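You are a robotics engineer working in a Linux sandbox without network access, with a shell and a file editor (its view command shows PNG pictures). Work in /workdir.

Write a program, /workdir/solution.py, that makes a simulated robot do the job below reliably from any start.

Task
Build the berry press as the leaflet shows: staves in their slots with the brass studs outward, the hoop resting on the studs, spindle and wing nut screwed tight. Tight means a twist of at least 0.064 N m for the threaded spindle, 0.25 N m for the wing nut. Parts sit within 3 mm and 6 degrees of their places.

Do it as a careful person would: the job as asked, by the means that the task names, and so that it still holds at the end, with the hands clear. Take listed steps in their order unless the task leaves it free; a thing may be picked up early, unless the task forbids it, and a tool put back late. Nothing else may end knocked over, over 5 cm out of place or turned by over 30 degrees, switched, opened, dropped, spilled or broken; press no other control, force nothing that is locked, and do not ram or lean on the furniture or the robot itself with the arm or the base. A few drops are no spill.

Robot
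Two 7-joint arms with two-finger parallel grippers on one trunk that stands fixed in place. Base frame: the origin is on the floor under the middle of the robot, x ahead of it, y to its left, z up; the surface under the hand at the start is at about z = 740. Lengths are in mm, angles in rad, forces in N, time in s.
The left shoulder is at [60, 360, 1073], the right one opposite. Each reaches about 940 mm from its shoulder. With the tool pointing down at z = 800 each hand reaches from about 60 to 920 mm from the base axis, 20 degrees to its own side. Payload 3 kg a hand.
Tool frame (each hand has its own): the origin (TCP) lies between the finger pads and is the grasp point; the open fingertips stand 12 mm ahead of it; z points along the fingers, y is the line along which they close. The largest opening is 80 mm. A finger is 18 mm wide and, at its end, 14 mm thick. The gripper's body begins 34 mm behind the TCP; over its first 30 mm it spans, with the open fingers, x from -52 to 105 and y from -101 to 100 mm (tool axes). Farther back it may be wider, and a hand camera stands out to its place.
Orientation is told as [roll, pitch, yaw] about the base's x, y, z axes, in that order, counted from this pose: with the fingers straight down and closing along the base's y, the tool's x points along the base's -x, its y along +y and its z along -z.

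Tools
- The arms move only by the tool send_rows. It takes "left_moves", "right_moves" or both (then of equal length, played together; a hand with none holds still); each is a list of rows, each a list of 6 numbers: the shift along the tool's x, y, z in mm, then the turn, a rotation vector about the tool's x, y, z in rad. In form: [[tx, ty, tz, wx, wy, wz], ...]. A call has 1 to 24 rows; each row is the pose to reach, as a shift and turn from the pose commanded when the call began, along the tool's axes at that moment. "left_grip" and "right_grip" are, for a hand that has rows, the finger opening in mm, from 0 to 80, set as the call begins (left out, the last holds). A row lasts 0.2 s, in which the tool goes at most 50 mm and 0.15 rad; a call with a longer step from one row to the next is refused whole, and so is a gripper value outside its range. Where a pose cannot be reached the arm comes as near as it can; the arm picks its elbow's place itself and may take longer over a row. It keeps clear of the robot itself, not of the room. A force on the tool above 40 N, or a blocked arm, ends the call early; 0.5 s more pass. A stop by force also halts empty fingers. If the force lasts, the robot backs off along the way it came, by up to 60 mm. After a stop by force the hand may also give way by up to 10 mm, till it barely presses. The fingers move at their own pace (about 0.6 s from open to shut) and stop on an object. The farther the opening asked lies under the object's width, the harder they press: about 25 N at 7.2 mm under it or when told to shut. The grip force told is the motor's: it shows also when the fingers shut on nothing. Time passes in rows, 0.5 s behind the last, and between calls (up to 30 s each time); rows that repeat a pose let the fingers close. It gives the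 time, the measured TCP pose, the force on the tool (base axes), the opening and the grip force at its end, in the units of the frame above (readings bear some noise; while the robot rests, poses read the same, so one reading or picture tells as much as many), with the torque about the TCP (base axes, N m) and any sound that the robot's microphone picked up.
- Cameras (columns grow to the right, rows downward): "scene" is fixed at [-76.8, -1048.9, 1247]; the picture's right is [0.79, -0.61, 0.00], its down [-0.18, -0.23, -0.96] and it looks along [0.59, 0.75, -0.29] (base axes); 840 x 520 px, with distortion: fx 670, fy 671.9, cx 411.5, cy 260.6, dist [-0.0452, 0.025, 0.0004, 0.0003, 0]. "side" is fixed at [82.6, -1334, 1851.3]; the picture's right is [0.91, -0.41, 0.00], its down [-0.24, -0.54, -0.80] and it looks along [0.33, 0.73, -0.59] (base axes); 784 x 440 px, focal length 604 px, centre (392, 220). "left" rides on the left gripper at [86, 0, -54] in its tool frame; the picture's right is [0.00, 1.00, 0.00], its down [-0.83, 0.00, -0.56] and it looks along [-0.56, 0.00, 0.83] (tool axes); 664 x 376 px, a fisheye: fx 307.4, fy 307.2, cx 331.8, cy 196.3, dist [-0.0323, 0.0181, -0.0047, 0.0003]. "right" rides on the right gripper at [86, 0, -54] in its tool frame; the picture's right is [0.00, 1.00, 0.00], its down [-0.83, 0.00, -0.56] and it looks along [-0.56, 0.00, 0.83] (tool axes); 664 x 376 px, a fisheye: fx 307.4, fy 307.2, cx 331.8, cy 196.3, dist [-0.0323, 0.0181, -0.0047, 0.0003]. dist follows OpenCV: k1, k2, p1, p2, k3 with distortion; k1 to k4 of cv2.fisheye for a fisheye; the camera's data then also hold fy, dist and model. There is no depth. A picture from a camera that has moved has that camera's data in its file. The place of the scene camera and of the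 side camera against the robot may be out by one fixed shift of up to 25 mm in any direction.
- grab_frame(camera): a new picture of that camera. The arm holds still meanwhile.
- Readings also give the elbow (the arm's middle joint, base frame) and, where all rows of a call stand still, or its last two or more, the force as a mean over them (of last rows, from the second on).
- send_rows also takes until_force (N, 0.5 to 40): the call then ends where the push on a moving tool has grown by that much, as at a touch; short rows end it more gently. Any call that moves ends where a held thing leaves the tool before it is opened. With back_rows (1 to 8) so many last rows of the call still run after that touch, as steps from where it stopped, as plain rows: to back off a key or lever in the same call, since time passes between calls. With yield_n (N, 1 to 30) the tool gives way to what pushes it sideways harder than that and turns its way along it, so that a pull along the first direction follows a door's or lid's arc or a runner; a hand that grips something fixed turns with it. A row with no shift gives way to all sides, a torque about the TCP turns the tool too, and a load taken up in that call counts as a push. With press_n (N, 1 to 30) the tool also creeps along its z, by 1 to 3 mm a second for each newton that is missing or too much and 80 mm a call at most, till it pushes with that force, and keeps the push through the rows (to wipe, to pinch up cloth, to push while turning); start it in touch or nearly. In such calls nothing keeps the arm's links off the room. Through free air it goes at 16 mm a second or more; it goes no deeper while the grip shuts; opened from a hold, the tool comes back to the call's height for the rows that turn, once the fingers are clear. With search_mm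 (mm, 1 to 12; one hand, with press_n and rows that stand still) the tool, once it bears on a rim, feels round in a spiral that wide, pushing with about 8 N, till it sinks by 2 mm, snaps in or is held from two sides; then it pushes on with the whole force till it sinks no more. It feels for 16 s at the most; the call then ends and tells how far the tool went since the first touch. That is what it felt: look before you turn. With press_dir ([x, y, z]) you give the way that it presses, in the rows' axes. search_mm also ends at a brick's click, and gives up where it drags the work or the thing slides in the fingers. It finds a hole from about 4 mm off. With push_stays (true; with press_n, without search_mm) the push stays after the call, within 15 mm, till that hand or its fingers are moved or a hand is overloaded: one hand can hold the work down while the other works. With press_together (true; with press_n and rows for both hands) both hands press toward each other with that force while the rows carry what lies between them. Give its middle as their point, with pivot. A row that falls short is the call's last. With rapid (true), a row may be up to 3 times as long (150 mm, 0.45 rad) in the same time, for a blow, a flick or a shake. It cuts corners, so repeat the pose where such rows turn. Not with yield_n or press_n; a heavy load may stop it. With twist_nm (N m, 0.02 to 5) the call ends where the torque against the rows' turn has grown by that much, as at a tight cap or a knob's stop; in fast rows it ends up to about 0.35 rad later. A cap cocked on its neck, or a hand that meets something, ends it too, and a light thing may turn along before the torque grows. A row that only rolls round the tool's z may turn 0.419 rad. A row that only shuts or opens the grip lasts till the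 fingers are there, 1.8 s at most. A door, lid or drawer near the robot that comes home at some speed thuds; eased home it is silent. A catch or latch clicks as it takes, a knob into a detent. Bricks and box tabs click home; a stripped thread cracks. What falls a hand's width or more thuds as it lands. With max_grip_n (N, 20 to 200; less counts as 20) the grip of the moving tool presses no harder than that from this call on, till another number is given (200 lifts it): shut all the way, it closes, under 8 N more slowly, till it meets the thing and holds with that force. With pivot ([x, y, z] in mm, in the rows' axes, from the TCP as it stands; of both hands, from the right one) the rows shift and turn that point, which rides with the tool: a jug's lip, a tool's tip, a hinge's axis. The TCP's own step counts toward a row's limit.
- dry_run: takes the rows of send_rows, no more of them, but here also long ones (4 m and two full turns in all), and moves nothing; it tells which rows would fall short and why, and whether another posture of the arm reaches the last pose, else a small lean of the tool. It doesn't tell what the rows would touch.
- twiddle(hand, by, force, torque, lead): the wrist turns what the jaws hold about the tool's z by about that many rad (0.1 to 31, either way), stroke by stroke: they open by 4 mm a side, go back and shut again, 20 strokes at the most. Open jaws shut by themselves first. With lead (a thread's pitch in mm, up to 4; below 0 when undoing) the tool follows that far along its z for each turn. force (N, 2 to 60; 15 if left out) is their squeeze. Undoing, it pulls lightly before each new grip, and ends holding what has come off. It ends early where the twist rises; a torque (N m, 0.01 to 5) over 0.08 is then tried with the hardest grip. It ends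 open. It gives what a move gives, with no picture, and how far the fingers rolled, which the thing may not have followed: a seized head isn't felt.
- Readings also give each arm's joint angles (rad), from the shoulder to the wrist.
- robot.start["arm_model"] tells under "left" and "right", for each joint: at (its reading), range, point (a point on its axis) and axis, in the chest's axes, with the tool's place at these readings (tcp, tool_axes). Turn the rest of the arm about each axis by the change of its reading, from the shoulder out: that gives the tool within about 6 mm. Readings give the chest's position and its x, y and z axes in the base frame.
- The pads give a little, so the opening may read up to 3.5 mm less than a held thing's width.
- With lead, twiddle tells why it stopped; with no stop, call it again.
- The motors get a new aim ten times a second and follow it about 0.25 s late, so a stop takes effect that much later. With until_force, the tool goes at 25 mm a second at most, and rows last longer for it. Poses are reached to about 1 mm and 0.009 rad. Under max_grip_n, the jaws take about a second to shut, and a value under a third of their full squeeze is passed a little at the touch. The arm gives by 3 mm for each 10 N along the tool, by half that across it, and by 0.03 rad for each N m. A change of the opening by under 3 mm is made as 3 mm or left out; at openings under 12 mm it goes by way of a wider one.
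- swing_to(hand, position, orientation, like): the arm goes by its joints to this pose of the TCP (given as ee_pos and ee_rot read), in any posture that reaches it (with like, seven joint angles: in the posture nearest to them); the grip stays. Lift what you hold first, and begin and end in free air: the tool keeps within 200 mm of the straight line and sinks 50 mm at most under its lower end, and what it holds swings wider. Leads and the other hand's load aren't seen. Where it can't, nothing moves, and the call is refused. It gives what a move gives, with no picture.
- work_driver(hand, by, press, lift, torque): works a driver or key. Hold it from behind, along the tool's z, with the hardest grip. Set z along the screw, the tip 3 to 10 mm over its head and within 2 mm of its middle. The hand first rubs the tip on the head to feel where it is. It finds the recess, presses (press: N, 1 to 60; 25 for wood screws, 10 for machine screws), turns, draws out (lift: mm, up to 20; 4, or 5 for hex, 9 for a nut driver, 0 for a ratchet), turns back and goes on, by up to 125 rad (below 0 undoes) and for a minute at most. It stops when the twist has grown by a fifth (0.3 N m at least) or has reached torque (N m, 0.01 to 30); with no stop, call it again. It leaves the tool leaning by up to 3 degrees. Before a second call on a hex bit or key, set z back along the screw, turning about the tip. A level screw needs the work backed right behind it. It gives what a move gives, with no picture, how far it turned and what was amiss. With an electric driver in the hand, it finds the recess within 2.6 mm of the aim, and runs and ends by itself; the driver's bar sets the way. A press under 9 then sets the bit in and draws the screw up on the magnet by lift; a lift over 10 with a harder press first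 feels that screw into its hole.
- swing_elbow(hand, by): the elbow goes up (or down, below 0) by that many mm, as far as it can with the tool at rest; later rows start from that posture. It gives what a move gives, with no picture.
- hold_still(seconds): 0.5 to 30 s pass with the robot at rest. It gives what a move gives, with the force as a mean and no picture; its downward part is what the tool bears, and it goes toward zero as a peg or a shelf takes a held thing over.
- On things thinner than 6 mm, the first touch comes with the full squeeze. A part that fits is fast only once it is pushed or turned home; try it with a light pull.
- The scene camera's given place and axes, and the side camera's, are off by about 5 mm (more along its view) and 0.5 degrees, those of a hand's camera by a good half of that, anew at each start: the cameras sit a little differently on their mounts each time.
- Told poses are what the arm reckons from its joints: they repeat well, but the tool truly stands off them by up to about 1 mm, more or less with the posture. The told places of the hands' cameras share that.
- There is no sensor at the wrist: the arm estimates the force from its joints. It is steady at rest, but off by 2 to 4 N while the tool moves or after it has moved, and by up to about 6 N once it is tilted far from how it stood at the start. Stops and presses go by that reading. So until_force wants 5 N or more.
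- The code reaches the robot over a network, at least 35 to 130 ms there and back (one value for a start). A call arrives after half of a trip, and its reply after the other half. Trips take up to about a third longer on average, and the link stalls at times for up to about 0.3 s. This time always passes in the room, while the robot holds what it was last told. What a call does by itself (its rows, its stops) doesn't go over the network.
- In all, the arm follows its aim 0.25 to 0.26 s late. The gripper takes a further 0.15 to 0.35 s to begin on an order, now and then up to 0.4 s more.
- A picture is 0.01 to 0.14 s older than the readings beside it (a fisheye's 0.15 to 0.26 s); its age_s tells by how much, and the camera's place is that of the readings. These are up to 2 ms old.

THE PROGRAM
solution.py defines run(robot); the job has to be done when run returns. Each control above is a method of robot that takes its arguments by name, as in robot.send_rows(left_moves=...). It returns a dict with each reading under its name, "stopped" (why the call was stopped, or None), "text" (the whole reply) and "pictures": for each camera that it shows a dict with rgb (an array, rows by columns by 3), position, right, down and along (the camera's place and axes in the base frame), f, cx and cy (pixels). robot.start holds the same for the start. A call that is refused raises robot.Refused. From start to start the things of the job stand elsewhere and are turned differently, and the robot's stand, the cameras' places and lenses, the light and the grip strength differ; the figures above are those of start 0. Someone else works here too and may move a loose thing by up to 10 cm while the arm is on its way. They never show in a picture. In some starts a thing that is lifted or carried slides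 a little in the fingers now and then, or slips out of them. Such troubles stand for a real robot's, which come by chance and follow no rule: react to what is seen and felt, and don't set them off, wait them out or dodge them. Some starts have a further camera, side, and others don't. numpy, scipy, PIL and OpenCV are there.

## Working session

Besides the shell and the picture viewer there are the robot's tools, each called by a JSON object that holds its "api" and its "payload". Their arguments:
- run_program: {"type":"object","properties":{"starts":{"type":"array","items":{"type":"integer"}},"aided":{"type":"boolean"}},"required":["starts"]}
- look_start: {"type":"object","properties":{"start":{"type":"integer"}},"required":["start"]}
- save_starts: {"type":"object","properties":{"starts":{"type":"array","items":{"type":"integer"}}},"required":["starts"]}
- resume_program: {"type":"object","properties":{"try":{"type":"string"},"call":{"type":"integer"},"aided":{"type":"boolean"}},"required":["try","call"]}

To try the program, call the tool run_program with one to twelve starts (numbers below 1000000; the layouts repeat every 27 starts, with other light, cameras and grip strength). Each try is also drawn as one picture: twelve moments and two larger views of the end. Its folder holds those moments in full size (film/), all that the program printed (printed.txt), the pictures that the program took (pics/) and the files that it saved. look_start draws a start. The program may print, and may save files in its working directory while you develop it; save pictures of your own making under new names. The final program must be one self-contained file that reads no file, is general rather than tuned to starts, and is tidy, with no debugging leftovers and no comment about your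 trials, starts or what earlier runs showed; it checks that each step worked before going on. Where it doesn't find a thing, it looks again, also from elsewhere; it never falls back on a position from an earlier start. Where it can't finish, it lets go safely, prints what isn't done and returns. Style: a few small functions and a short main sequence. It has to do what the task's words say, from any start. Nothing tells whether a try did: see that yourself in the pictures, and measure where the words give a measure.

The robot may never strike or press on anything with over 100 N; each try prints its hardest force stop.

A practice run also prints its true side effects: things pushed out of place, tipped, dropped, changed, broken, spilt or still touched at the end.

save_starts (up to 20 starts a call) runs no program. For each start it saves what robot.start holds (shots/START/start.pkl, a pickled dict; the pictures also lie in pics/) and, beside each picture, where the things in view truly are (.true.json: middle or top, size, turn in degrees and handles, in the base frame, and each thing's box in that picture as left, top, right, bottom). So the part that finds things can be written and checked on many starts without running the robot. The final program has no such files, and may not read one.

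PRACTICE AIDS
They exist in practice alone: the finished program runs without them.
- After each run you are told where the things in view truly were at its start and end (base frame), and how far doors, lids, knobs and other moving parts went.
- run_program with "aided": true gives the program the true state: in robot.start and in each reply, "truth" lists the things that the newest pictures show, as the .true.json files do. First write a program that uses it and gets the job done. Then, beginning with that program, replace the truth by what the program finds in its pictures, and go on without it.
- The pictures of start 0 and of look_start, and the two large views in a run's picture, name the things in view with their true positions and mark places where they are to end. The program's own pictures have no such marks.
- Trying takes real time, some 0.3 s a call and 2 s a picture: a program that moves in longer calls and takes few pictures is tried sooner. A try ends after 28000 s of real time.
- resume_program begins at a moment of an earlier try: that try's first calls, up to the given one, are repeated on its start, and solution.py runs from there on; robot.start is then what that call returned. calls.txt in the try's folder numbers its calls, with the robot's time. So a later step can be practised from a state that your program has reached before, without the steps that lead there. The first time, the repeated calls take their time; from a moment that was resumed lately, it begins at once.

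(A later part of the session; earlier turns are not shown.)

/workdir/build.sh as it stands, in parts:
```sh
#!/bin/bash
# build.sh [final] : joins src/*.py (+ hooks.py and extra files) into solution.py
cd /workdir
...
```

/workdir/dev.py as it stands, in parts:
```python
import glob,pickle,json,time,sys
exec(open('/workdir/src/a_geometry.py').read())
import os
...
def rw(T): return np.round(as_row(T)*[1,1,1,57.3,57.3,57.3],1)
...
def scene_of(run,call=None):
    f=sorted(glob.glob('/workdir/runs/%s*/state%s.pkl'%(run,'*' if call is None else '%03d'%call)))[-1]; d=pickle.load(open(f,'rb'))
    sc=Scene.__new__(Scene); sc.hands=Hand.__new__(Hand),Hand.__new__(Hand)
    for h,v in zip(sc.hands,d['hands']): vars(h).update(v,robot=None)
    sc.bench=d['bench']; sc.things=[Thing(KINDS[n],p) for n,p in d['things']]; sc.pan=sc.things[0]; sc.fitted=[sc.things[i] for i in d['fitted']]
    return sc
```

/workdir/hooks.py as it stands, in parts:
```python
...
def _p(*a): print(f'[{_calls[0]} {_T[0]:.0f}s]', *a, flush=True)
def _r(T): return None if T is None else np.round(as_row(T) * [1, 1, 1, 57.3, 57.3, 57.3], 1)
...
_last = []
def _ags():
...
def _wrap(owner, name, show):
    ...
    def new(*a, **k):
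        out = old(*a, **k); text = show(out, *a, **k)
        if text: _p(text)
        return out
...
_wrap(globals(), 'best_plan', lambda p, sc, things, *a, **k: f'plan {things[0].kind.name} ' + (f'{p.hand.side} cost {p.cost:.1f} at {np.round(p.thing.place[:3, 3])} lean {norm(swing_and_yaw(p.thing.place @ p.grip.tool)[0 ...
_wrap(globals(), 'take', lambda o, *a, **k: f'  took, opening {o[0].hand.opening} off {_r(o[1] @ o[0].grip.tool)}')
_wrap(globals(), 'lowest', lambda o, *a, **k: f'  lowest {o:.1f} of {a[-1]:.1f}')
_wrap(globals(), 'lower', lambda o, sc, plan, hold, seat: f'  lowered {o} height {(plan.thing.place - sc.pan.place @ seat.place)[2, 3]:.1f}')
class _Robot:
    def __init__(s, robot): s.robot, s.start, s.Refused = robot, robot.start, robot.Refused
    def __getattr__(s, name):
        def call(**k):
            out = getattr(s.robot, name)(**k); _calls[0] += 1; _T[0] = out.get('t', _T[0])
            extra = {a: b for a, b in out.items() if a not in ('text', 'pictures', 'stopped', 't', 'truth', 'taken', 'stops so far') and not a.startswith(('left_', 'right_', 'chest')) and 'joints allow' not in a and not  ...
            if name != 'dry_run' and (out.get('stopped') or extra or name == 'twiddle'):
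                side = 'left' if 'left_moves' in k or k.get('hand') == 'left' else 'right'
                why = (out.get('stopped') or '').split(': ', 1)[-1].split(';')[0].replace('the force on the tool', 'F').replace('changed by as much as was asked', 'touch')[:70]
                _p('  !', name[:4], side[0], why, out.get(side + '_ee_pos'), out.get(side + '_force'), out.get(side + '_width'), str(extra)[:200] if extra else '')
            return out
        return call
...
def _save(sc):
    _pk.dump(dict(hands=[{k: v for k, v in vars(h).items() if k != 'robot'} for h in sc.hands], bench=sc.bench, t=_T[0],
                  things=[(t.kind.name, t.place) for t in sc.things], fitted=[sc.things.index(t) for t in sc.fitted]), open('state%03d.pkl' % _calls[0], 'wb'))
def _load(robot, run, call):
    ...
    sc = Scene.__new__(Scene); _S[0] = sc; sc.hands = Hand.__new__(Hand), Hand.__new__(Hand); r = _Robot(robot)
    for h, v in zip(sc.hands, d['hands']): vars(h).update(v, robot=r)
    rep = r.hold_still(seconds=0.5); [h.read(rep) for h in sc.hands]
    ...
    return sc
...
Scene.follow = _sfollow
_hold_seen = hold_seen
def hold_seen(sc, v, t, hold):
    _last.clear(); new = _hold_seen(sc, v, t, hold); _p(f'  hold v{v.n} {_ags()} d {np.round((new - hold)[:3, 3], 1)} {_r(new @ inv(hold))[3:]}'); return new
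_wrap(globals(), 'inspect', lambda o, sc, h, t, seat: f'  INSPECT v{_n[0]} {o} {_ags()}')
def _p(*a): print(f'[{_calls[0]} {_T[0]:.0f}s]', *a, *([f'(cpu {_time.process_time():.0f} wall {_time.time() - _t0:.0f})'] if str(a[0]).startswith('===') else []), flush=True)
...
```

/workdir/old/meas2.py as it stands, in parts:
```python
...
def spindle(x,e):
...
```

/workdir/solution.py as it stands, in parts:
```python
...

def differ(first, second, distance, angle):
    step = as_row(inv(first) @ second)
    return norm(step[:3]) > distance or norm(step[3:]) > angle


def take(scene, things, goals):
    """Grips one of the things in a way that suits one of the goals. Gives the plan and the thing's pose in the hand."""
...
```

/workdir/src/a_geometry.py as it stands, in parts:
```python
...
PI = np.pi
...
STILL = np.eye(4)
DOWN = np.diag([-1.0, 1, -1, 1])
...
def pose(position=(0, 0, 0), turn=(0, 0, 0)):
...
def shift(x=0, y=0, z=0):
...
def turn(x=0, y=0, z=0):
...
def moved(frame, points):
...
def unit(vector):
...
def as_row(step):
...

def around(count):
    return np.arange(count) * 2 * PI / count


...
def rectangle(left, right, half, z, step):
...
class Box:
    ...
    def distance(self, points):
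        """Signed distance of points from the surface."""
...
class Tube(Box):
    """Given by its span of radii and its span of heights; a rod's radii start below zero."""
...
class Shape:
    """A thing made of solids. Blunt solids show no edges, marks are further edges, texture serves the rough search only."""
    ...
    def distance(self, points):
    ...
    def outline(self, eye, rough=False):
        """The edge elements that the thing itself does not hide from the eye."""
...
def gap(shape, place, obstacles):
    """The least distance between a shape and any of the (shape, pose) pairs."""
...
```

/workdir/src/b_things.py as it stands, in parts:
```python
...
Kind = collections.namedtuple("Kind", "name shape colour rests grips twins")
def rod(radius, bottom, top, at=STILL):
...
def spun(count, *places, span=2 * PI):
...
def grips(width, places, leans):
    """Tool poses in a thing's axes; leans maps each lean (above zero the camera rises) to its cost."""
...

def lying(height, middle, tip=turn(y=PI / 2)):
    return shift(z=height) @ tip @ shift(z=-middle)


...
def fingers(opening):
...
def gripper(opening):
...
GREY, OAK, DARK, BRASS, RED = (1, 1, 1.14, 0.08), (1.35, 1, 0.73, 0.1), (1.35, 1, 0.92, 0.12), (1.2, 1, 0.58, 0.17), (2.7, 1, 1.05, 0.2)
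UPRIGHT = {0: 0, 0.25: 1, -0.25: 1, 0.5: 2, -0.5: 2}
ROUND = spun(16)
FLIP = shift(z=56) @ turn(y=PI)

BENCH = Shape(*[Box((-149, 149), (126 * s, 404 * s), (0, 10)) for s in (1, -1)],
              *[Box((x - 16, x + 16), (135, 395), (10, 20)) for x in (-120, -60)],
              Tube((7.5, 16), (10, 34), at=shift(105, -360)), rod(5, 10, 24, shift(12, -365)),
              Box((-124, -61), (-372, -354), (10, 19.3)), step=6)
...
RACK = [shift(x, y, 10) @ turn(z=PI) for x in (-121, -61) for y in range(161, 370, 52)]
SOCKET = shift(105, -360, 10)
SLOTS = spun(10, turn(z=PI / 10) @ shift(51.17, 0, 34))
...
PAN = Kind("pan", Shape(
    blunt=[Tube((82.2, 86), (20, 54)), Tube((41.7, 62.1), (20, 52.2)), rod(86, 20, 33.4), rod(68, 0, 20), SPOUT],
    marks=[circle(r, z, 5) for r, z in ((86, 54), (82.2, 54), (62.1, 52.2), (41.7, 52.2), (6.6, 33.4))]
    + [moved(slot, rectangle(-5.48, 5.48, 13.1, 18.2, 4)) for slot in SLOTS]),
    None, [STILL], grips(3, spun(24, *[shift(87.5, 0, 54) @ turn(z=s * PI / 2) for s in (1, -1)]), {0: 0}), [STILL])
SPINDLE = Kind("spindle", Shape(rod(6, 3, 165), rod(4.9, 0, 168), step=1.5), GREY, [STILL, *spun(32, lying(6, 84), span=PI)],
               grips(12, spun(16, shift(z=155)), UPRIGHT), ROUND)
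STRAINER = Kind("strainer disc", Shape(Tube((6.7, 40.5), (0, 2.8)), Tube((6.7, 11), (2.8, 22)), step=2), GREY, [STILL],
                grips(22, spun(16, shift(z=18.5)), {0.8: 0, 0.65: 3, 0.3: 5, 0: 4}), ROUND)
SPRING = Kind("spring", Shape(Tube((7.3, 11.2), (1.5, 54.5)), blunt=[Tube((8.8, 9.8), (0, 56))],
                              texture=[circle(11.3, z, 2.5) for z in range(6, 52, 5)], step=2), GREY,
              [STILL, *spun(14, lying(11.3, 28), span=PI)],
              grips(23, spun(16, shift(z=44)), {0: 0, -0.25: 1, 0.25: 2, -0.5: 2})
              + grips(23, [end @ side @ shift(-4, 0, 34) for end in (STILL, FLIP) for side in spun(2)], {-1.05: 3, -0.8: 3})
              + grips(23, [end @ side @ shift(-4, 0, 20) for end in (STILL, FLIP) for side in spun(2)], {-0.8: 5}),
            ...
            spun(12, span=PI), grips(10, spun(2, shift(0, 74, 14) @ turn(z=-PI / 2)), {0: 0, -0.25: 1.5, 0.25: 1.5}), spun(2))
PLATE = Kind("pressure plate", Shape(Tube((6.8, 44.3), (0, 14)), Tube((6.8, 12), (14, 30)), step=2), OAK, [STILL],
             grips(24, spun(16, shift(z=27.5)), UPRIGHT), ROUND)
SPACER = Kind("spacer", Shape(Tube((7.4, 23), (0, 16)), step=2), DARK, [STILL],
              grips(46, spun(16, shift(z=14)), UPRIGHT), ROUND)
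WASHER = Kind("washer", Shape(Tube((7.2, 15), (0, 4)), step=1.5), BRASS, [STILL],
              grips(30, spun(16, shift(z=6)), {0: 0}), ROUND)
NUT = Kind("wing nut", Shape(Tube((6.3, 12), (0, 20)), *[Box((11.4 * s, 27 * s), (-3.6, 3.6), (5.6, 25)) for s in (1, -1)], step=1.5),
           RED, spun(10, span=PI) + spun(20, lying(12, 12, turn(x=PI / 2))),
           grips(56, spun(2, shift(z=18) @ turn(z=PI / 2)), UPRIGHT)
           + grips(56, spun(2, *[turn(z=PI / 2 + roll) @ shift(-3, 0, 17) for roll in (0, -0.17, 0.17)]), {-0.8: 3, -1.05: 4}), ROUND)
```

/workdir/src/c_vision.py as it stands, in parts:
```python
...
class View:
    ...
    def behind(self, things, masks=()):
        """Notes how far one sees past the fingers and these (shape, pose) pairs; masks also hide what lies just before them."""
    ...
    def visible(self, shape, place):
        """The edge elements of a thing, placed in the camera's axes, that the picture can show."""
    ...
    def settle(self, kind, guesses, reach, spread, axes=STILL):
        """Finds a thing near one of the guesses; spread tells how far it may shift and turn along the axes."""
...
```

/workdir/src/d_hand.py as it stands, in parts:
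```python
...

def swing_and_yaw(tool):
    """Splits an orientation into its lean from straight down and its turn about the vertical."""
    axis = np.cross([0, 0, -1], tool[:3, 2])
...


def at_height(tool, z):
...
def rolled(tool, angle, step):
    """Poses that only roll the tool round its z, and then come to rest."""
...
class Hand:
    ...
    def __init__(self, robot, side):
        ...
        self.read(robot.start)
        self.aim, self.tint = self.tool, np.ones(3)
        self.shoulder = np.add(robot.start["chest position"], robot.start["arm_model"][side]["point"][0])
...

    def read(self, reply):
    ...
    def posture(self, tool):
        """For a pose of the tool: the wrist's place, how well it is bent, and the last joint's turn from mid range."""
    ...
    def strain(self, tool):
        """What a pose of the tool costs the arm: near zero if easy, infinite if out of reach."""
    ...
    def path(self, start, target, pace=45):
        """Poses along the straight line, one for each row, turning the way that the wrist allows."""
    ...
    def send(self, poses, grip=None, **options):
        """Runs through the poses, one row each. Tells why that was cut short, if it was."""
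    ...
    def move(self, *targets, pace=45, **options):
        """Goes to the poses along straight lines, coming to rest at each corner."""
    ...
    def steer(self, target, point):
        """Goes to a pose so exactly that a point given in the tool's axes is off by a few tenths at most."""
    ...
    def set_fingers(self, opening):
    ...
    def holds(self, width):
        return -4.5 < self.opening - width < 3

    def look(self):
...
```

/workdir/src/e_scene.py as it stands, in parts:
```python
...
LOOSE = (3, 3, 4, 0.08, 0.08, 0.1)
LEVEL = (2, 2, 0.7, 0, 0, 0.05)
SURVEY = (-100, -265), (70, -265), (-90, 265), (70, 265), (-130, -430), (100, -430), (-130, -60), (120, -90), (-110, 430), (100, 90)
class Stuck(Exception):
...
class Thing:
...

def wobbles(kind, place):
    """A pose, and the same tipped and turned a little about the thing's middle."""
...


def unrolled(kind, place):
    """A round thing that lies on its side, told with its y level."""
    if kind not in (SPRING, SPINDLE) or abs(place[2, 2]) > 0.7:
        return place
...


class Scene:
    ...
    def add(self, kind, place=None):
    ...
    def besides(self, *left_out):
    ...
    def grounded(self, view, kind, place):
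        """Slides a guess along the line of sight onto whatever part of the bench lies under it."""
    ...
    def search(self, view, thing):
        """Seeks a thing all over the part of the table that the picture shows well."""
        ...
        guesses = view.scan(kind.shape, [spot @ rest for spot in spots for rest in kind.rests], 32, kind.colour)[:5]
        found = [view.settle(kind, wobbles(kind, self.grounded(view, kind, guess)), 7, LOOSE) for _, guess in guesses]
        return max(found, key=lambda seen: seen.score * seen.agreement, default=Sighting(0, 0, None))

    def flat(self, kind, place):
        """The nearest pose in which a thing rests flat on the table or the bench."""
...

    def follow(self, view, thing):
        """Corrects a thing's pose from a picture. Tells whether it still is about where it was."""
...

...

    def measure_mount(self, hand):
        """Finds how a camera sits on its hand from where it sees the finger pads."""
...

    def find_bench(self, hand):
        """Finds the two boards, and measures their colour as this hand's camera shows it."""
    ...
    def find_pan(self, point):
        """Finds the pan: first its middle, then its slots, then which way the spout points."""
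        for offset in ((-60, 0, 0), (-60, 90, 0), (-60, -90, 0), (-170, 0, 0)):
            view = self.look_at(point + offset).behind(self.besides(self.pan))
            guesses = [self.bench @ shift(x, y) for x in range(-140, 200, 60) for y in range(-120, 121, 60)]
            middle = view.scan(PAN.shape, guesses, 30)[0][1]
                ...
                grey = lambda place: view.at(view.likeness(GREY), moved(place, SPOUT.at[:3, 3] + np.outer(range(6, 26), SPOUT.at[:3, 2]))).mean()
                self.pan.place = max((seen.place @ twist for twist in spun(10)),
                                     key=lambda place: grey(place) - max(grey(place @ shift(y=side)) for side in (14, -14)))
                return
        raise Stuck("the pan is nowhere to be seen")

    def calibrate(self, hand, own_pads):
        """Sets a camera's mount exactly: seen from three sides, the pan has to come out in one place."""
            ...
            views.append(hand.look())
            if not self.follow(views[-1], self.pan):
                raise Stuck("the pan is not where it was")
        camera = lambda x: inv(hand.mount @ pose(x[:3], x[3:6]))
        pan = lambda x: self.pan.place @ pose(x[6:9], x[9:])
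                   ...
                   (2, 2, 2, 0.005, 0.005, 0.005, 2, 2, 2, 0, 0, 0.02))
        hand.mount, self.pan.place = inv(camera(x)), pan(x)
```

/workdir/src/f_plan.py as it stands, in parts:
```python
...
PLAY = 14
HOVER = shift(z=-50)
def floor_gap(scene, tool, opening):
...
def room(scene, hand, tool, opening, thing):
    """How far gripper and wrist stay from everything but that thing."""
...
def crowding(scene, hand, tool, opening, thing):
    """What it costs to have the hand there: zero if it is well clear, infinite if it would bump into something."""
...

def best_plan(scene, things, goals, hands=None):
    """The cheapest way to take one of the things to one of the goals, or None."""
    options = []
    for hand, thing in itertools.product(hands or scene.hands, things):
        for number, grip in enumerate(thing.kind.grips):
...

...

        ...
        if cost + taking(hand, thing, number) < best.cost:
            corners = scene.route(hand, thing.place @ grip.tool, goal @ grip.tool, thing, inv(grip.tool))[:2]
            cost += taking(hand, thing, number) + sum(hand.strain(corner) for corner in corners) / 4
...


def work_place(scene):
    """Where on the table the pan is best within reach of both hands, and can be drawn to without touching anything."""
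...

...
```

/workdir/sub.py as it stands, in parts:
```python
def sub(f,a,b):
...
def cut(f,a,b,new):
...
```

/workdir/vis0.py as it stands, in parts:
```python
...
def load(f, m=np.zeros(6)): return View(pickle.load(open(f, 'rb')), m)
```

```bash
cd /workdir && python3 - <<'F'
from sub import *
# ---- things
cut('src/b_things.py','SPINDLE = Kind','STRAINER = Kind','''SPINDLE = Kind("spindle", Shape(rod(6, 3, 165), rod(4.9, 0, 168), step=1.5), GREY, [STILL, *spun(40, lying(6, 84), span=PI)],
               grips(12, spun(16, shift(z=155)), UPRIGHT) + sideways(12, 168, shift(-6, 0, 128)), ROUND + spun(16, flip(168)))
''')
sub('src/b_things.py','{0.8: 0, 0.65: 3, 0.3: 5, 0: 4}','{0.8: 0, 0.65: 3, 0.95: 3, 1.05: 5, 0.3: 5, 0: 4}')
cut('src/b_things.py','              grips(23, spun(16','PLATE = Kind','''              grips(23, spun(16, shift(z=44)), {0: 0, -0.25: 1, 0.25: 2, -0.5: 2}) + sideways(23, 56, shift(-4, 0, 34))
              + sideways(23, 56, shift(-4, 0, 20), 5), ROUND + spun(16, flip(56)))
STAVE = Kind("stave", Shape(Box((-5, 5), (-12.5, 12.5), (0, 94)), rod(4, 5, 13, shift(z=75) @ turn(y=PI / 2)),
                            blunt=[Box((-5, 1.5), (-10.5, 10.5), (94, 100))], marks=[rectangle(-5, 1.5, 10.5, 100, 1.5)]), OAK,
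             spun(16) + spun(40, lying(5, 50, turn(y=-PI / 2)), lying(10.3, 50, turn(y=PI / 2 - 0.11)),
                             *[lying(12.5, 50, turn(x=side * PI / 2)) for side in (1, -1)]),
             grips(25, [shift(2, 0, 93) @ turn(z=PI)], {-0.27: 0}) + grips(25, [shift(z=93)], {0: 2})
             + grips(25, [shift(3, 0, 100) @ turn(z=PI)], {-0.2: 4, 0: 7}) + grips(25, [shift(1, 0, 100)], {0: 6})
             + grips(25, spun(2, shift(-8.5, 0, 88)), {-0.8: 8, -1: 9}) + grips(10, spun(2, turn(z=PI / 2) @ shift(-4, 0, 94)), {-0.8: 8, -1: 9}),
             [STILL])
HOOP = Kind("hoop", Shape(Tube((59.5, 62), (0, 16)), *[Box((-5, 5), (62 * s, 83 * s), (0, 16)) for s in (1, -1)], step=4), None,
            spun(12, span=PI), grips(10, spun(2, shift(0, 74, 14) @ turn(z=-PI / 2)), {0: 0, -0.25: 1.5, 0.25: 1.5})
            + grips(2.5, spun(6, *[shift(60.75, 0, 14) @ turn(z=side * PI / 2) for side in (1, -1)]), {0: 6, 0.25: 7, -0.25: 7}), spun(2))
''')
cut('src/b_things.py','SPACER = Kind','WASHER = Kind','''SPACER = Kind("spacer", Shape(Tube((7.4, 23), (0, 16)), step=2), DARK, [STILL, *spun(10, lying(23, 8), span=PI)],
              grips(46, spun(16, shift(z=14)), UPRIGHT) + sideways(46, 16, shift(-2, 0, 9)), ROUND + spun(16, flip(16)))
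''')
sub('src/b_things.py','FLIP = shift(z=56) @ turn(y=PI)\n','')
sub('src/b_things.py','def lying(height','''def flip(length):
    return shift(z=length) @ turn(y=PI)


def sideways(width, length, place, cost=3):
    """Grips that take a round thing lying on its side, and can stand it on either end."""
    return grips(width, [end @ side @ place for end in (STILL, flip(length)) for side in spun(2)], {-1.05: cost, -0.8: cost})


def lying(height''')
# ---- hand
sub('src/d_hand.py','self.aim, self.tint = self.tool, np.ones(3)','self.aim, self.tint, self.load = self.tool, np.ones(3), None')
sub('src/d_hand.py','return -4.5 < self.opening - width < 3','return max(width - 4.5, 0.6) < self.opening < width + 3')
sub('src/d_hand.py','def swing_and_yaw','''Load = collections.namedtuple("Load", "thing hold width origin")


def swing_and_yaw''')
# ---- scene
cut('src/e_scene.py','def wobbles','def unrolled','''def wobbles(kind, place, tip=0.2):
    """A pose, and the same turned and tipped a little about the thing's middle."""
    middle = pose(moved(place, kind.shape.middle))
    tips = [STILL] + [turn(tip * np.cos(a), tip * np.sin(a)) for a in around(8) if tip]
    turns = (0, -0.06, 0.06, -0.12, 0.12) if len(kind.rests) > 1 else (0,)
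    return [middle @ tipped @ turn(z=angle) @ inv(middle) @ place for tipped in tips for angle in turns]


def convinces(kind, seen):
    """The coils of the spring show as stripes rather than as an outline."""
    return seen.agreement > 0.5 or kind is SPRING and seen.score > 0.38


''')
sub('src/e_scene.py','if kind not in (SPRING, SPINDLE) or','if kind not in (SPRING, SPINDLE, SPACER) or')
sub('src/e_scene.py','''        found = [view.settle(kind, wobbles(kind, self.grounded(view, kind, guess)), 7, LOOSE) for _, guess in guesses]
''','''        found = [self.locate(view, kind, self.grounded(view, kind, guess), 7) for _, guess in guesses]
''')
cut('src/e_scene.py','    def follow(','    def measure_mount','''    def locate(self, view, kind, guess, reach):
        """Finds a loose thing near a guess: flat on its support, unless the picture clearly shows it tipped."""
        level = view.settle(kind, wobbles(kind, self.flat(kind, guess), 0), reach, LEVEL)
        tipped = level if kind is SPRING else view.settle(kind, wobbles(kind, guess), reach, LOOSE)
        return tipped if tipped.agreement > level.agreement + 0.08 else level

    def note(self, thing, place):
        for fitted in self.fitted if thing is self.pan else ():
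            fitted.place = place @ inv(thing.place) @ fitted.place
        thing.place = unrolled(thing.kind, place)

    def follow(self, view, thing):
        """Corrects a thing's pose from a picture. Tells whether it still is about where it was."""
        kind = thing.kind
        view.behind(self.around(thing))
        if kind in (PAN, SPINDLE, STAVE) and thing.place[2, 2] > 0.99:
            seen = view.settle(kind, [thing.place], 12, LEVEL)
        else:
            seen = self.locate(view, kind, thing.place, 12)
        if convinces(kind, seen):
            self.note(thing, seen.place)
        return convinces(kind, seen)

    def sees_pan(self, view):
        return len(view.behind(self.around(self.pan)).visible(PAN.shape, inv(view.camera) @ self.pan.place)) > 90

    def route(self, hand, start, target, load):
        """Poses that lead up, across and down, over everything on the way."""
        points = np.vstack([gripper(80).points, moved(load.hold, load.thing.kind.shape.points)]) if load else gripper(80).points
        way = [start] + hand.path(start, target)
        hang = max(-(points @ row[2, :3]).min() for row in way)
        tops = [moved(place, shape.points)[:, 2].max() for shape, place in self.besides(load and load.thing)
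                if min(norm((row - place)[:2, 3]) for row in way) < 190]
        height = max(tops + [self.bench[2, 3] + 90]) + 15 + hang
        return [at_height(tool, max(height, tool[2, 3])) for tool in (start, target)] + [target]

    def park(self, hand):
        if norm((hand.aim - hand.home)[:3, 3]) > 20:
            hand.move(*self.route(hand, hand.aim, hand.home, hand.load))

    def go(self, hand, target, grip=None):
        """Takes a hand to a pose, after the other one has made room. Tells why that was cut short, if it was."""
        self.park(self.hands[hand is self.hands[0]])
        if not differ(hand.aim, target, 20, 0.15):
            return hand.move(target, grip=grip)
        up, *onward = self.route(hand, hand.aim, target, hand.load)
        return hand.move(up) or hand.move(*onward, grip=grip)

    def look_at(self, point, height=255):
        """Takes a picture of a point of the table with the hand that has it easier."""
        hand = min(self.hands, key=lambda hand: norm(point - hand.shoulder))
        way = (point - hand.shoulder)[:2]
        x, y = hand.shoulder[:2] + unit(way) * np.clip(norm(way) - 50, 400, 740)
        self.go(hand, shift(x, y, self.bench[2, 3] + height) @ turn(z=np.arctan2(way[1], way[0])) @ DOWN, grip=80)
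        return hand.look()

    def find(self, things, first=()):
        """Looks from one place after another till all the things are found; doubtful finds get a closer look."""
        spots = [*first, *[moved(self.bench, np.array([x, y, 0])) for x, y in SURVEY]]
        spots, doubts = [(spot, 255) for spot in spots], []
        for thing in things:
            thing.place = None
        while missing := [thing for thing in things if thing.place is None]:
            if not spots:
                raise Stuck(f"the {missing[0].kind.name} is nowhere to be seen")
            view = self.look_at(*spots.pop(0))
            for thing in missing:
                seen = self.search(view, thing)
                if seen.score > 0.52 and seen.agreement > 0.53:
                    self.note(thing, seen.place)
                elif seen.score > 0.42 and all(norm(seen.place[:3, 3] - doubt) > 40 for doubt in doubts):
                    doubts.append(seen.place[:3, 3])
                    spots.insert(1, (doubts[-1], 170))

    def find_again(self, thing):
        """For a thing that does not show where it was: looks at that place from elsewhere, and then all around."""
        point = thing.place[:3, 3]
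        if thing is self.pan:
            self.find_pan(point)
        elif not self.follow(self.look_at(point, 200), thing):
            self.find([thing], [point])

''')
sub('src/e_scene.py','''                self.pan.place = max((seen.place @ twist for twist in spun(10)),
                                     key=lambda place: grey(place) - max(grey(place @ shift(y=side)) for side in (14, -14)))
                return
''','''                return self.note(self.pan, max((seen.place @ twist for twist in spun(10)),
                                               key=lambda place: grey(place) - max(grey(place @ shift(y=side)) for side in (14, -14))))
''')
sub('src/e_scene.py','view = self.look_at(point + offset).behind(self.besides(self.pan))','view = self.look_at(point + offset).behind(self.besides(self.pan, *self.fitted))')
sub('src/e_scene.py','for x in range(-140, 200, 60) for y in range(-120, 121, 60)]','for x in range(-170, 200, 60) for y in range(-180, 181, 60)]')
sub('src/e_scene.py','''            if not self.follow(views[-1], self.pan):
                raise Stuck("the pan is not where it was")
''','''            if not self.follow(views[-1], self.pan):
                return False
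''')
sub('src/e_scene.py','''        hand.mount, self.pan.place = inv(camera(x)), pan(x)
''','''        hand.mount, self.pan.place = inv(camera(x)), pan(x)
        return True
''')
sub('src/a_geometry.py','def around(count)','''def differ(first, second, distance, angle):
    step = as_row(inv(first) @ second)
    return norm(step[:3]) > distance or norm(step[3:]) > angle


def around(count)''')
# ---- plan
sub('src/f_plan.py','def best_plan(scene, things, goals, hands=None):','def best_plan(scene, things, goals):')
sub('src/f_plan.py','itertools.product(hands or scene.hands, things)','itertools.product(scene.hands, things)')
sub('src/f_plan.py','goal @ grip.tool, thing, inv(grip.tool))[:2]','goal @ grip.tool, Load(thing, inv(grip.tool), grip.width, None))[:2]')
sub('src/f_plan.py','def work_place(scene):','''def stands_free(scene, thing, place):
    """Whether a thing would stand there wholly on one surface, and clear of everything else."""
    points = moved(inv(scene.bench) @ place, thing.kind.shape.points)
    floor = points[:, 2].min()
    under = BENCH.distance(points * (1, 1, 0) + (0, 0, 5))
    even = under.max() < -3 if floor > 5 else under.min() > 8
    return (even and floor < 15 and BENCH.distance(points + (0, 0, 9)).min() > 8
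            and gap(thing.kind.shape, place, scene.besides(thing)) > 20)


def stopovers(scene, thing, goals):
    """Poses at some free spot that a hand can take a thing to, and from which one can take it on to a goal."""
    spots = [scene.bench @ shift(x, y) for x in range(-150, 121, 30) for y in range(-450, 451, 30)]
    reach = lambda spot: min(norm((spot[:3, 3] - hand.shoulder)[:2]) for hand in scene.hands)
    for spot in sorted(spots, key=lambda spot: norm((spot - thing.place)[:2, 3]) + 2 * max(0, reach(spot) - 640))[:90]:
        stands = [stand for twist in spun(12) if stands_free(scene, thing, stand := scene.flat(thing.kind, spot @ twist))]
        if best_plan(scene, [thing], stands):
            stands = [stand for stand in stands if best_plan(scene, [Thing(thing.kind, stand)], goals, thing)]
            if best_plan(scene, [thing], stands):
                return stands
    return []


def work_place(scene):''')
sub('src/f_plan.py','[Thing(thing.kind, stand)], goals, thing)]','[Thing(thing.kind, stand)], goals)]')
F
cat > src/g_work.py <<'F'
# ---------------------------------------------------------------- taking and fitting

Seat = collections.namedtuple("Seat", "place entry")
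SINK = 4


def take(scene, things, goals):
    """Grips one of the things in a way that suits one of the goals. Gives the plan, or None if no grip suits."""
    for _ in range(8):
        plan = best_plan(scene, things, goals)
        if plan is None:
            return None
        _, hand, thing, grip, _ = plan
        opening, expected = grip.width + PLAY, thing.place @ grip.tool
        scene.go(hand, expected @ HOVER, grip=opening)
        if not scene.follow(hand.look(), thing):
            scene.find_again(thing)
            continue
        tool = thing.place @ grip.tool
        if differ(expected, tool, 10, 0.25) or hand.strain(tool) + crowding(scene, hand, tool, opening, thing) == np.inf:
            continue
        tool = shift(z=max(0, 1 - floor_gap(scene, tool, opening))) @ tool
        if not (hand.move(tool @ shift(z=-25)) or hand.move(tool, until_force=10)):
            x, _, z, _, pitch, _ = as_row(inv(hand.tool) @ thing.place @ grip.tool)
            hand.set_fingers(0)
            if hand.holds(grip.width):
                hand.load = Load(thing, pose((x, 0, z), (0, pitch, 0)) @ inv(grip.tool), grip.width, thing.place)
                return plan
            hand.set_fingers(opening)
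        hand.move(tool @ HOVER)
    raise Stuck(f"the {things[0].kind.name} cannot be gripped")


def check_hold(scene, hand):
    """Sees how the load sits between the fingers now: as before, slid down a little, or shifted and tipped."""
    view, (thing, hold, _, _) = hand.look(), hand.load
    kind, place, axes = thing.kind, view.tool @ hold, view.tool @ turn(x=PI / 2)
    if kind is not SPRING:
        view.behind(scene.besides(thing))
        tries = [view.settle(kind, [place], 0, (0.4, 0.7, 0.3, 0.005, 0.005, 0.01), axes),
                 view.settle(kind, [shift(z=-z) @ place for z in range(2, 16)], 0, (0.5, 1, 0.3, 0.005, 0.005, 0.015), axes),
                 view.settle(kind, [view.tool @ turn(y=angle) @ hold for angle in np.arange(-0.6, 0.61, 0.03)], 12,
                             (2, 2, 0.3, 0.005, 0.005, 0.05), axes)]
        place = tries[np.argmax([seen.agreement - doubt for seen, doubt in zip(tries, (0, 0.06, 0.14))])].place
    thing.place, hand.load = place, hand.load._replace(hold=inv(view.tool) @ place)
    return view


def release(scene, hand):
    """Opens the fingers. A load that has slipped out before is looked for. Tells whether it was still held."""
    (thing, hold, width, _), hand.load = hand.load, None
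    held, thing.place = hand.holds(width), hand.tool @ hold
    hand.set_fingers(width + PLAY)
    if not held:
        hand.move(shift(z=40) @ hand.aim)
        scene.find([thing], [thing.place[:3, 3]])
    return held


def set_down(scene, hand, place):
    """Puts the load gently at a free place."""
    tool_at = lambda height: shift(z=height) @ place @ inv(hand.load.hold)
    if not scene.go(hand, tool_at(40)):
        check_hold(scene, hand)
        hand.move(tool_at(40), tool_at(20)) or hand.move(tool_at(-1), until_force=6)
    if release(scene, hand):
        hand.move(hand.aim @ HOVER)


def fetch(scene, things, goals):
    """Takes one of the things for one of the goals; where no grip serves both, it is set down elsewhere first."""
    for _ in range(4):
        if plan := take(scene, things, goals):
            return plan
        if not any(plan := take(scene, [thing], stopovers(scene, thing, goals)) for thing in things):
            break
        set_down(scene, plan.hand, plan.goal)
    raise Stuck(f"no hand can get at the {things[0].kind.name}")


def lowest(scene, hand, tool_at, height):
    """How near to its place the hand can bring its load before it would touch the press."""
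    free = lambda height: room(scene, hand, tool_at(height), hand.load.width + PLAY, hand.load.thing)
    while height > 0:
        step = min(height, max(0.5, free(height) - 1.5))
        if free(height - step) < 1.5:
            break
        height -= step
    return height


def probe(hand, start, travel, least):
    """Goes down from start; where the load bears on a rim, tries a little ahead and behind. Tells whether it got that far."""
    ahead = unit(np.cross(start[:3, 1], [0, 0, 1]))
    for offset in (0, 1.2, -1.2, 2.5, -2.5, 4, -4):
        hand.steer(pose(offset * ahead) @ start, hand.load.hold[:3, 3])
        hand.move(shift(z=-travel) @ hand.aim, until_force=8)
        if start[2, 3] - hand.tool[2, 3] > least or not hand.holds(hand.load.width):
            return True
        hand.move(at_height(hand.aim, start[2, 3]))
    return False


def lower(scene, hand, goal, seat):
    """Sets the load on its guide and takes it down as far as the hand can follow. Tells whether the hand may open."""
    twin = inv(scene.pan.place @ shift(z=seat.entry - SINK) @ seat.place) @ goal
    tool_at = lambda height: scene.pan.place @ shift(z=height) @ seat.place @ twin @ inv(hand.load.hold)
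    scene.go(hand, scene.route(hand, hand.aim, tool_at(0), hand.load)[1])
    for _ in range(5):
        if not hand.holds(hand.load.width):
            return True
        view = check_hold(scene, hand)
        if scene.sees_pan(view) and not scene.follow(view, scene.pan):
            return False
        near = tool_at(seat.entry + 15)
        if differ(view.tool, near, 8, 0.08):
            above = at_height(near, max(near[2, 3], hand.aim[2, 3]))
            hand.move(above, above) or hand.move(near, until_force=8)
            continue
        travel = seat.entry + 4 - lowest(scene, hand, tool_at, seat.entry)
        if probe(hand, tool_at(seat.entry + 4), travel, min(travel - 2, 16)):
            return True
        hand.move(near)
    return False


def inspect(scene, hand, thing, seat):
    """Looks at the press from above. Tells whether the thing sits in its place, and if so notes that."""
    for yaw in (0, 0.9 if hand.wound < 0 else -0.9):
        tool = pose((scene.pan.place @ seat.place)[:3, 3]) @ turn(z=swing_and_yaw(hand.aim)[1] + yaw) @ DOWN
        tool = at_height(tool, scene.pan.place[2, 3] + 240)
        hand.move(at_height(hand.aim, max(tool[2, 3], hand.aim[2, 3])), tool)
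        view = hand.look()
        scene.follow(view, scene.pan)
        targets = [scene.pan.place @ seat.place @ twist for twist in spun(48 if thing.kind is NUT else 1, span=PI)]
        seen = view.behind(scene.besides(thing)).settle(thing.kind, targets, 0, (0.7, 0.7, 1.5, 0.02, 0.02, 0.04))
        target = min(targets, key=lambda place: norm(place - seen.place))
        if seen.agreement > 0.55 and not differ(target, seen.place, 3, 0.09):
            thing.place = target
            return True
    return False


def fit_part(scene, things, seat):
    """Takes one of the things and puts it in its place in the press."""
    for _ in range(5):
        goal = scene.pan.place @ shift(z=seat.entry - SINK) @ seat.place
        _, hand, thing, _, goal = fetch(scene, things, [goal @ twin for twin in things[0].kind.twins])
        if not lower(scene, hand, goal, seat):
            set_down(scene, hand, hand.load.origin)
            scene.find_pan(scene.pan.place[:3, 3])
            draw_pan_near(scene)
        elif release(scene, hand):
            if inspect(scene, hand, thing, seat):
                scene.fitted.append(thing)
                return thing
            scene.find_again(thing)
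        things = [thing]
    raise Stuck(f"the {things[0].kind.name} does not stay in its place")


def draw_pan_near(scene):
    """Slides the pan by its rim to where both hands can work on it."""
    for _ in range(3):
        goal = work_place(scene)
        if norm((goal - scene.pan.place)[:2, 3]) < 30 or not (plan := take(scene, [scene.pan], [goal])):
            return
        hand, hold = plan.hand, plan.hand.load.hold
        hand.move(pose((goal - scene.pan.place)[:3, 3] * (1, 1, 0)) @ hand.aim, pace=12)
        scene.note(scene.pan, hand.tool @ hold)
        hand.load = None
        hand.set_fingers(plan.grip.width + PLAY)
        scene.find_pan(scene.pan.place[:3, 3])


# ---------------------------------------------------------------- screwing

LEAD = 1.75
SPINDLE_TWIST, NUT_TWIST = 0.1, 0.45


def straddle(scene, thing):
    """Puts open fingers round a thing that stands on its thread."""
    options = [(hand, thing.place @ grip.tool, grip) for hand in scene.hands for grip in thing.kind.grips if grip.cost == 0]
    hand, tool, grip = min(options, key=lambda option: option[0].strain(option[1]) + norm(option[0].aim - option[1]) / 100)
    scene.go(hand, tool @ shift(z=-30), grip=grip.width + PLAY)
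    hand.steer(tool @ shift(z=-22), np.zeros(3))
    hand.move(hand.aim @ shift(z=22), until_force=10)
    return hand, grip


def twirl(hand, grip):
    """Screws in the round spindle. Tells whether it got tight."""
    for _ in range(4):
        stopped = hand.read(hand.robot.twiddle(hand=hand.side, by=31, force=30, lead=LEAD, torque=SPINDLE_TWIST))["stopped"]
        hand.aim = hand.tool
        if stopped:
            return "torque asked for" in stopped
    return False


def half_turns(hand, grip):
    """Screws down the wing nut by its wing tips, half a turn at a time. Tells whether it got tight."""
    for _ in range(18):
        hand.set_fingers(0)
        if not hand.holds(grip.width):
            return False
        if stopped := hand.send(rolled(hand.aim, hand.wound + 1.4, 0.3), twist_nm=NUT_TWIST):
            return "torque" in stopped
        lower_down = hand.aim @ shift(z=LEAD / 2)
        hand.send([lower_down] * 4 + rolled(lower_down, -PI, 0.4), grip=grip.width + PLAY)
    return False


def screw(scene, thing, turning, seat):
    """Turns a thing that stands on its thread till it is tight and all the way down."""
    for _ in range(3):
        hand, grip = straddle(scene, thing)
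        tight = turning(hand, grip)
        hand.set_fingers(grip.width + PLAY)
        thing.place = hand.tool @ inv(grip.tool)
        if inspect(scene, hand, thing, seat) and tight:
            return
    raise Stuck(f"the {thing.kind.name} is not screwed tight")


# ---------------------------------------------------------------- the job

TOP = 190.5


def on_spindle(height):
    return Seat(shift(z=height), TOP - height)


STEPS = [(SPINDLE, Seat(shift(z=29.3), 4.1)), (STRAINER, on_spindle(33.4)), (SPRING, on_spindle(55.4)),
         *[(STAVE, Seat(slot, 18.2)) for slot in SLOTS[::2] + SLOTS[1::2]], (HOOP, Seat(shift(z=113), 21)), (PLATE, on_spindle(111.4)),
         (SPACER, on_spindle(141.4)), (SPACER, on_spindle(157.4)), (WASHER, on_spindle(173.4)), (NUT, on_spindle(TOP - 2.5))]


def survey(scene):
    """Finds the boards, the pan and all the parts. Gives each camera's picture of its own fingers."""
    for hand in scene.hands:
        hand.move(at_height(hand.aim, hand.home[2, 3]), hand.home, grip=80)
    pads_seen = [scene.measure_mount(hand) for hand in scene.hands]
    for hand in scene.hands:
        scene.find_bench(hand)
        hand.move(hand.home)
    scene.add(SPINDLE, scene.bench @ SOCKET)
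    for place in RACK:
        scene.add(STAVE, scene.bench @ place)
    scene.find_pan(moved(scene.bench, np.array([80, 0, 0])))
    scene.find([scene.add(kind) for kind in (PLATE, STRAINER, SPACER, SPACER, WASHER, NUT, SPRING, HOOP)])
    return pads_seen


def prepare(scene):
    """Finds everything, draws the pan within reach and sets the cameras by it."""
    for hand, own_pads in zip(scene.hands, survey(scene)):
        draw_pan_near(scene)
        while not scene.calibrate(hand, own_pads):
            scene.find_pan(scene.pan.place[:3, 3])
            draw_pan_near(scene)


def build(scene):
    """Fits the parts in the leaflet's order."""
    for kind, seat in STEPS[len(scene.fitted):]:
        thing = fit_part(scene, [thing for thing in scene.things if thing.kind is kind and thing not in scene.fitted], seat)
        if kind is SPINDLE:
            screw(scene, thing, twirl, Seat(shift(z=22.5), 0))
        if kind is NUT:
            screw(scene, thing, half_turns, on_spindle(177.4))


def run(robot):
    scene = Scene(robot)
    try:
        prepare(scene)
        build(scene)
    except Stuck as trouble:
        print(f"Not finished: {trouble}. Still to fit:", ", ".join(kind.name for kind, _ in STEPS[len(scene.fitted):]) or "nothing")
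    for hand in scene.hands if scene.bench is not None else ():
        scene.park(hand)


F
python3 - <<'F'
import sys; sys.path.insert(0,'/workdir')
from sub import *
cut('hooks.py',"_wrap(globals(), 'take'","class _Robot","""_wrap(globals(), 'take', lambda o, *a, **k: o and f'  took, opening {o.hand.opening} off {_r(o.hand.load.hold @ o.grip.tool)}')
_wrap(globals(), 'lowest', lambda o, *a, **k: f'  lowest {o:.1f} of {a[-1]:.1f}')
_wrap(globals(), 'lower', lambda o, sc, h, goal, seat: f'  lowered {o} height {(h.tool @ h.load.hold @ shift(*h.load.thing.kind.shape.middle) - sc.pan.place @ seat.place @ shift(*h.load.thing.kind.shape.middle))[2, 3]:.1f}')
_wrap(globals(), 'set_down', lambda o, sc, h, place: f'  SET DOWN {_r(place)}')
_stopovers = stopovers
_quiet = [0]
def stopovers(*a):
    _quiet[0] = 1; t = _time.process_time(); out = _stopovers(*a); _quiet[0] = 0; _p(f'  STOPOVERS {len(out)} {_r(out[0]) if out else None} cpu {_time.process_time() - t:.0f}'); return out
""")
sub('hooks.py',"        if text: _p(text)","        if text and not _quiet[0]: _p(text)")
cut('hooks.py',"_hold_seen = hold_seen","_wrap(globals(), 'inspect'","""_check_hold = check_hold
def check_hold(sc, h):
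    _last.clear(); hold = h.load.hold; v = _check_hold(sc, h); new = h.load.hold; _p(f'  hold v{v.n} {_ags()} d {np.round((new - hold)[:3, 3], 1)} {_r(new @ inv(hold))[3:]}'); return v
""")
sub('hooks.py',"    for h, v in zip(sc.hands, d['hands']): vars(h).update(v, robot=r)","    for h, v in zip(sc.hands, d['hands']): vars(h).update(v, robot=r, load=None)")
sub('hooks.py',"if k != 'robot'}","if k not in ('robot', 'load')}")
sub('dev.py',"vars(h).update(v,robot=None)","vars(h).update(v,robot=None,load=None)")
F
./build.sh && cat > t24.py <<'F'
from dev import *
for run in sys.argv[1:]:
    sc=scene_of(run); kind,seat=STEPS[len(sc.fitted)]; th=[t for t in sc.things if t.kind is kind and t not in sc.fitted][0]
    goal=sc.pan.place@shift(z=seat.entry-SINK)@seat.place; print(run,kind.name,rw(th.place),rw(goal)); goals=[goal@t for t in kind.twins]
    t=time.time(); p=best_plan(sc,[th],goals); print(p and (p.cost,p.hand.side,p.grip.cost),time.time()-t)
    if not p:
        s=stopovers(sc,th,goals); print([rw(x) for x in s],time.time()-t); p=best_plan(sc,[th],s); print(p and (p.cost,p.hand.side,p.grip.cost,p.grip.width,rw(p.goal)))
F
python3 t24.py 033_start100 033_start105
```

```text
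1230 solution.py
033_start100 strainer disc [ 919.6 -138.9  739.8   -0.1    8.1    1.2] [634.4  36.6 925.8   0.    0.  174.1]
None 0.004326343536376953
[] 2.667900800704956
None
033_start105 hoop [836.9 107.4 749.7  -0.3   0.2  -3.5] [ 650.2 -110.1  870.2    0.     0.   177.3]
None 0.4862968921661377
[array([806.1, 114.3, 750.2,   0. ,   0. ,  -3. ]), array([806.1, 114.3, 750.2,   0. ,   0. ,  27. ]), array([806.1, 114.3, 750.2,   0. ,   0. , 147. ]), array([806.1, 114.3, 750.2,   0. ,   0. , 177. ]), array([ 806.1,  114.3,  750.2,   -0. ,   -0. , -153. ]), array([806.1, 114.3, 750.2,   0. ,   0. , -33. ])] 2.272820472717285
(np.float64(7.35545764209144), 'left', 7, 2.5, array([806.1, 114.3, 750.2,   0. ,   0. ,  -3. ]))
```

```bash
cd /workdir && cat > t26.py <<'F'
from dev import *
sc=scene_of('033_start100'); th=[t for t in sc.things if t.kind is STRAINER][0]; h=sc.hands[1]; print(h.shoulder,rw(sc.bench))
for lean in (.65,.8,.95,1.05,1.2,1.3):
    rows=[]
    for g in grips(22,spun(16,shift(z=18.5)),{lean:0}):
        T=th.place@g.tool; w,b,wd=h.posture(T); rows.append((norm(w-h.shoulder),b,wd,norm(swing_and_yaw(T)[0]),floor_gap(sc,T,36),room(sc,h,T,36,th)))
    print(lean,np.round(sorted(rows)[:3],2).tolist())
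F
python3 t26.py; python3 fv.py 033_start100 7f
```

```text
[  60.1 -360.  1073.1] [735.7  36.9 739.    0.    0.    1. ]
0.65 [[735.0, 0.79, 2.61, 0.52, 3.61, 41.7], [735.8, 0.79, 2.03, 0.51, 5.09, 31.07], [747.71, 0.86, 3.13, 0.56, 2.34, 35.27]]
0.8 [[724.3, 0.67, 2.66, 0.67, 3.42, 34.25], [724.97, 0.68, 1.97, 0.66, 4.87, 21.7], [736.47, 0.8, -3.05, 0.71, 2.21, 28.91]]
0.95 [[719.54, 0.43, 2.86, 0.82, 0.24, 16.97], [719.81, 0.46, 1.77, 0.81, 1.87, 11.93], [728.96, 0.73, -2.9, 0.85, -2.08, 17.21]]
1.05 [[719.32, 0.32, 1.48, 0.91, -4.86, 5.26], [719.55, 0.28, -3.13, 0.92, -4.88, 7.34], [725.78, 0.69, -2.78, 0.95, -4.21, 13.7]]
1.2 [[721.78, 0.19, 0.72, 1.06, -4.67, -15.09], [723.19, 0.65, -2.57, 1.1, -8.84, -1.73], [723.3, 0.13, -2.25, 1.07, -6.23, 0.24]]
1.3 [[722.58, 0.64, -2.41, 1.2, -14.95, -8.18], [723.82, 0.19, 0.24, 1.16, -10.92, -17.05], [724.98, 0.68, 0.82, 1.17, -12.45, -18.62]]
```

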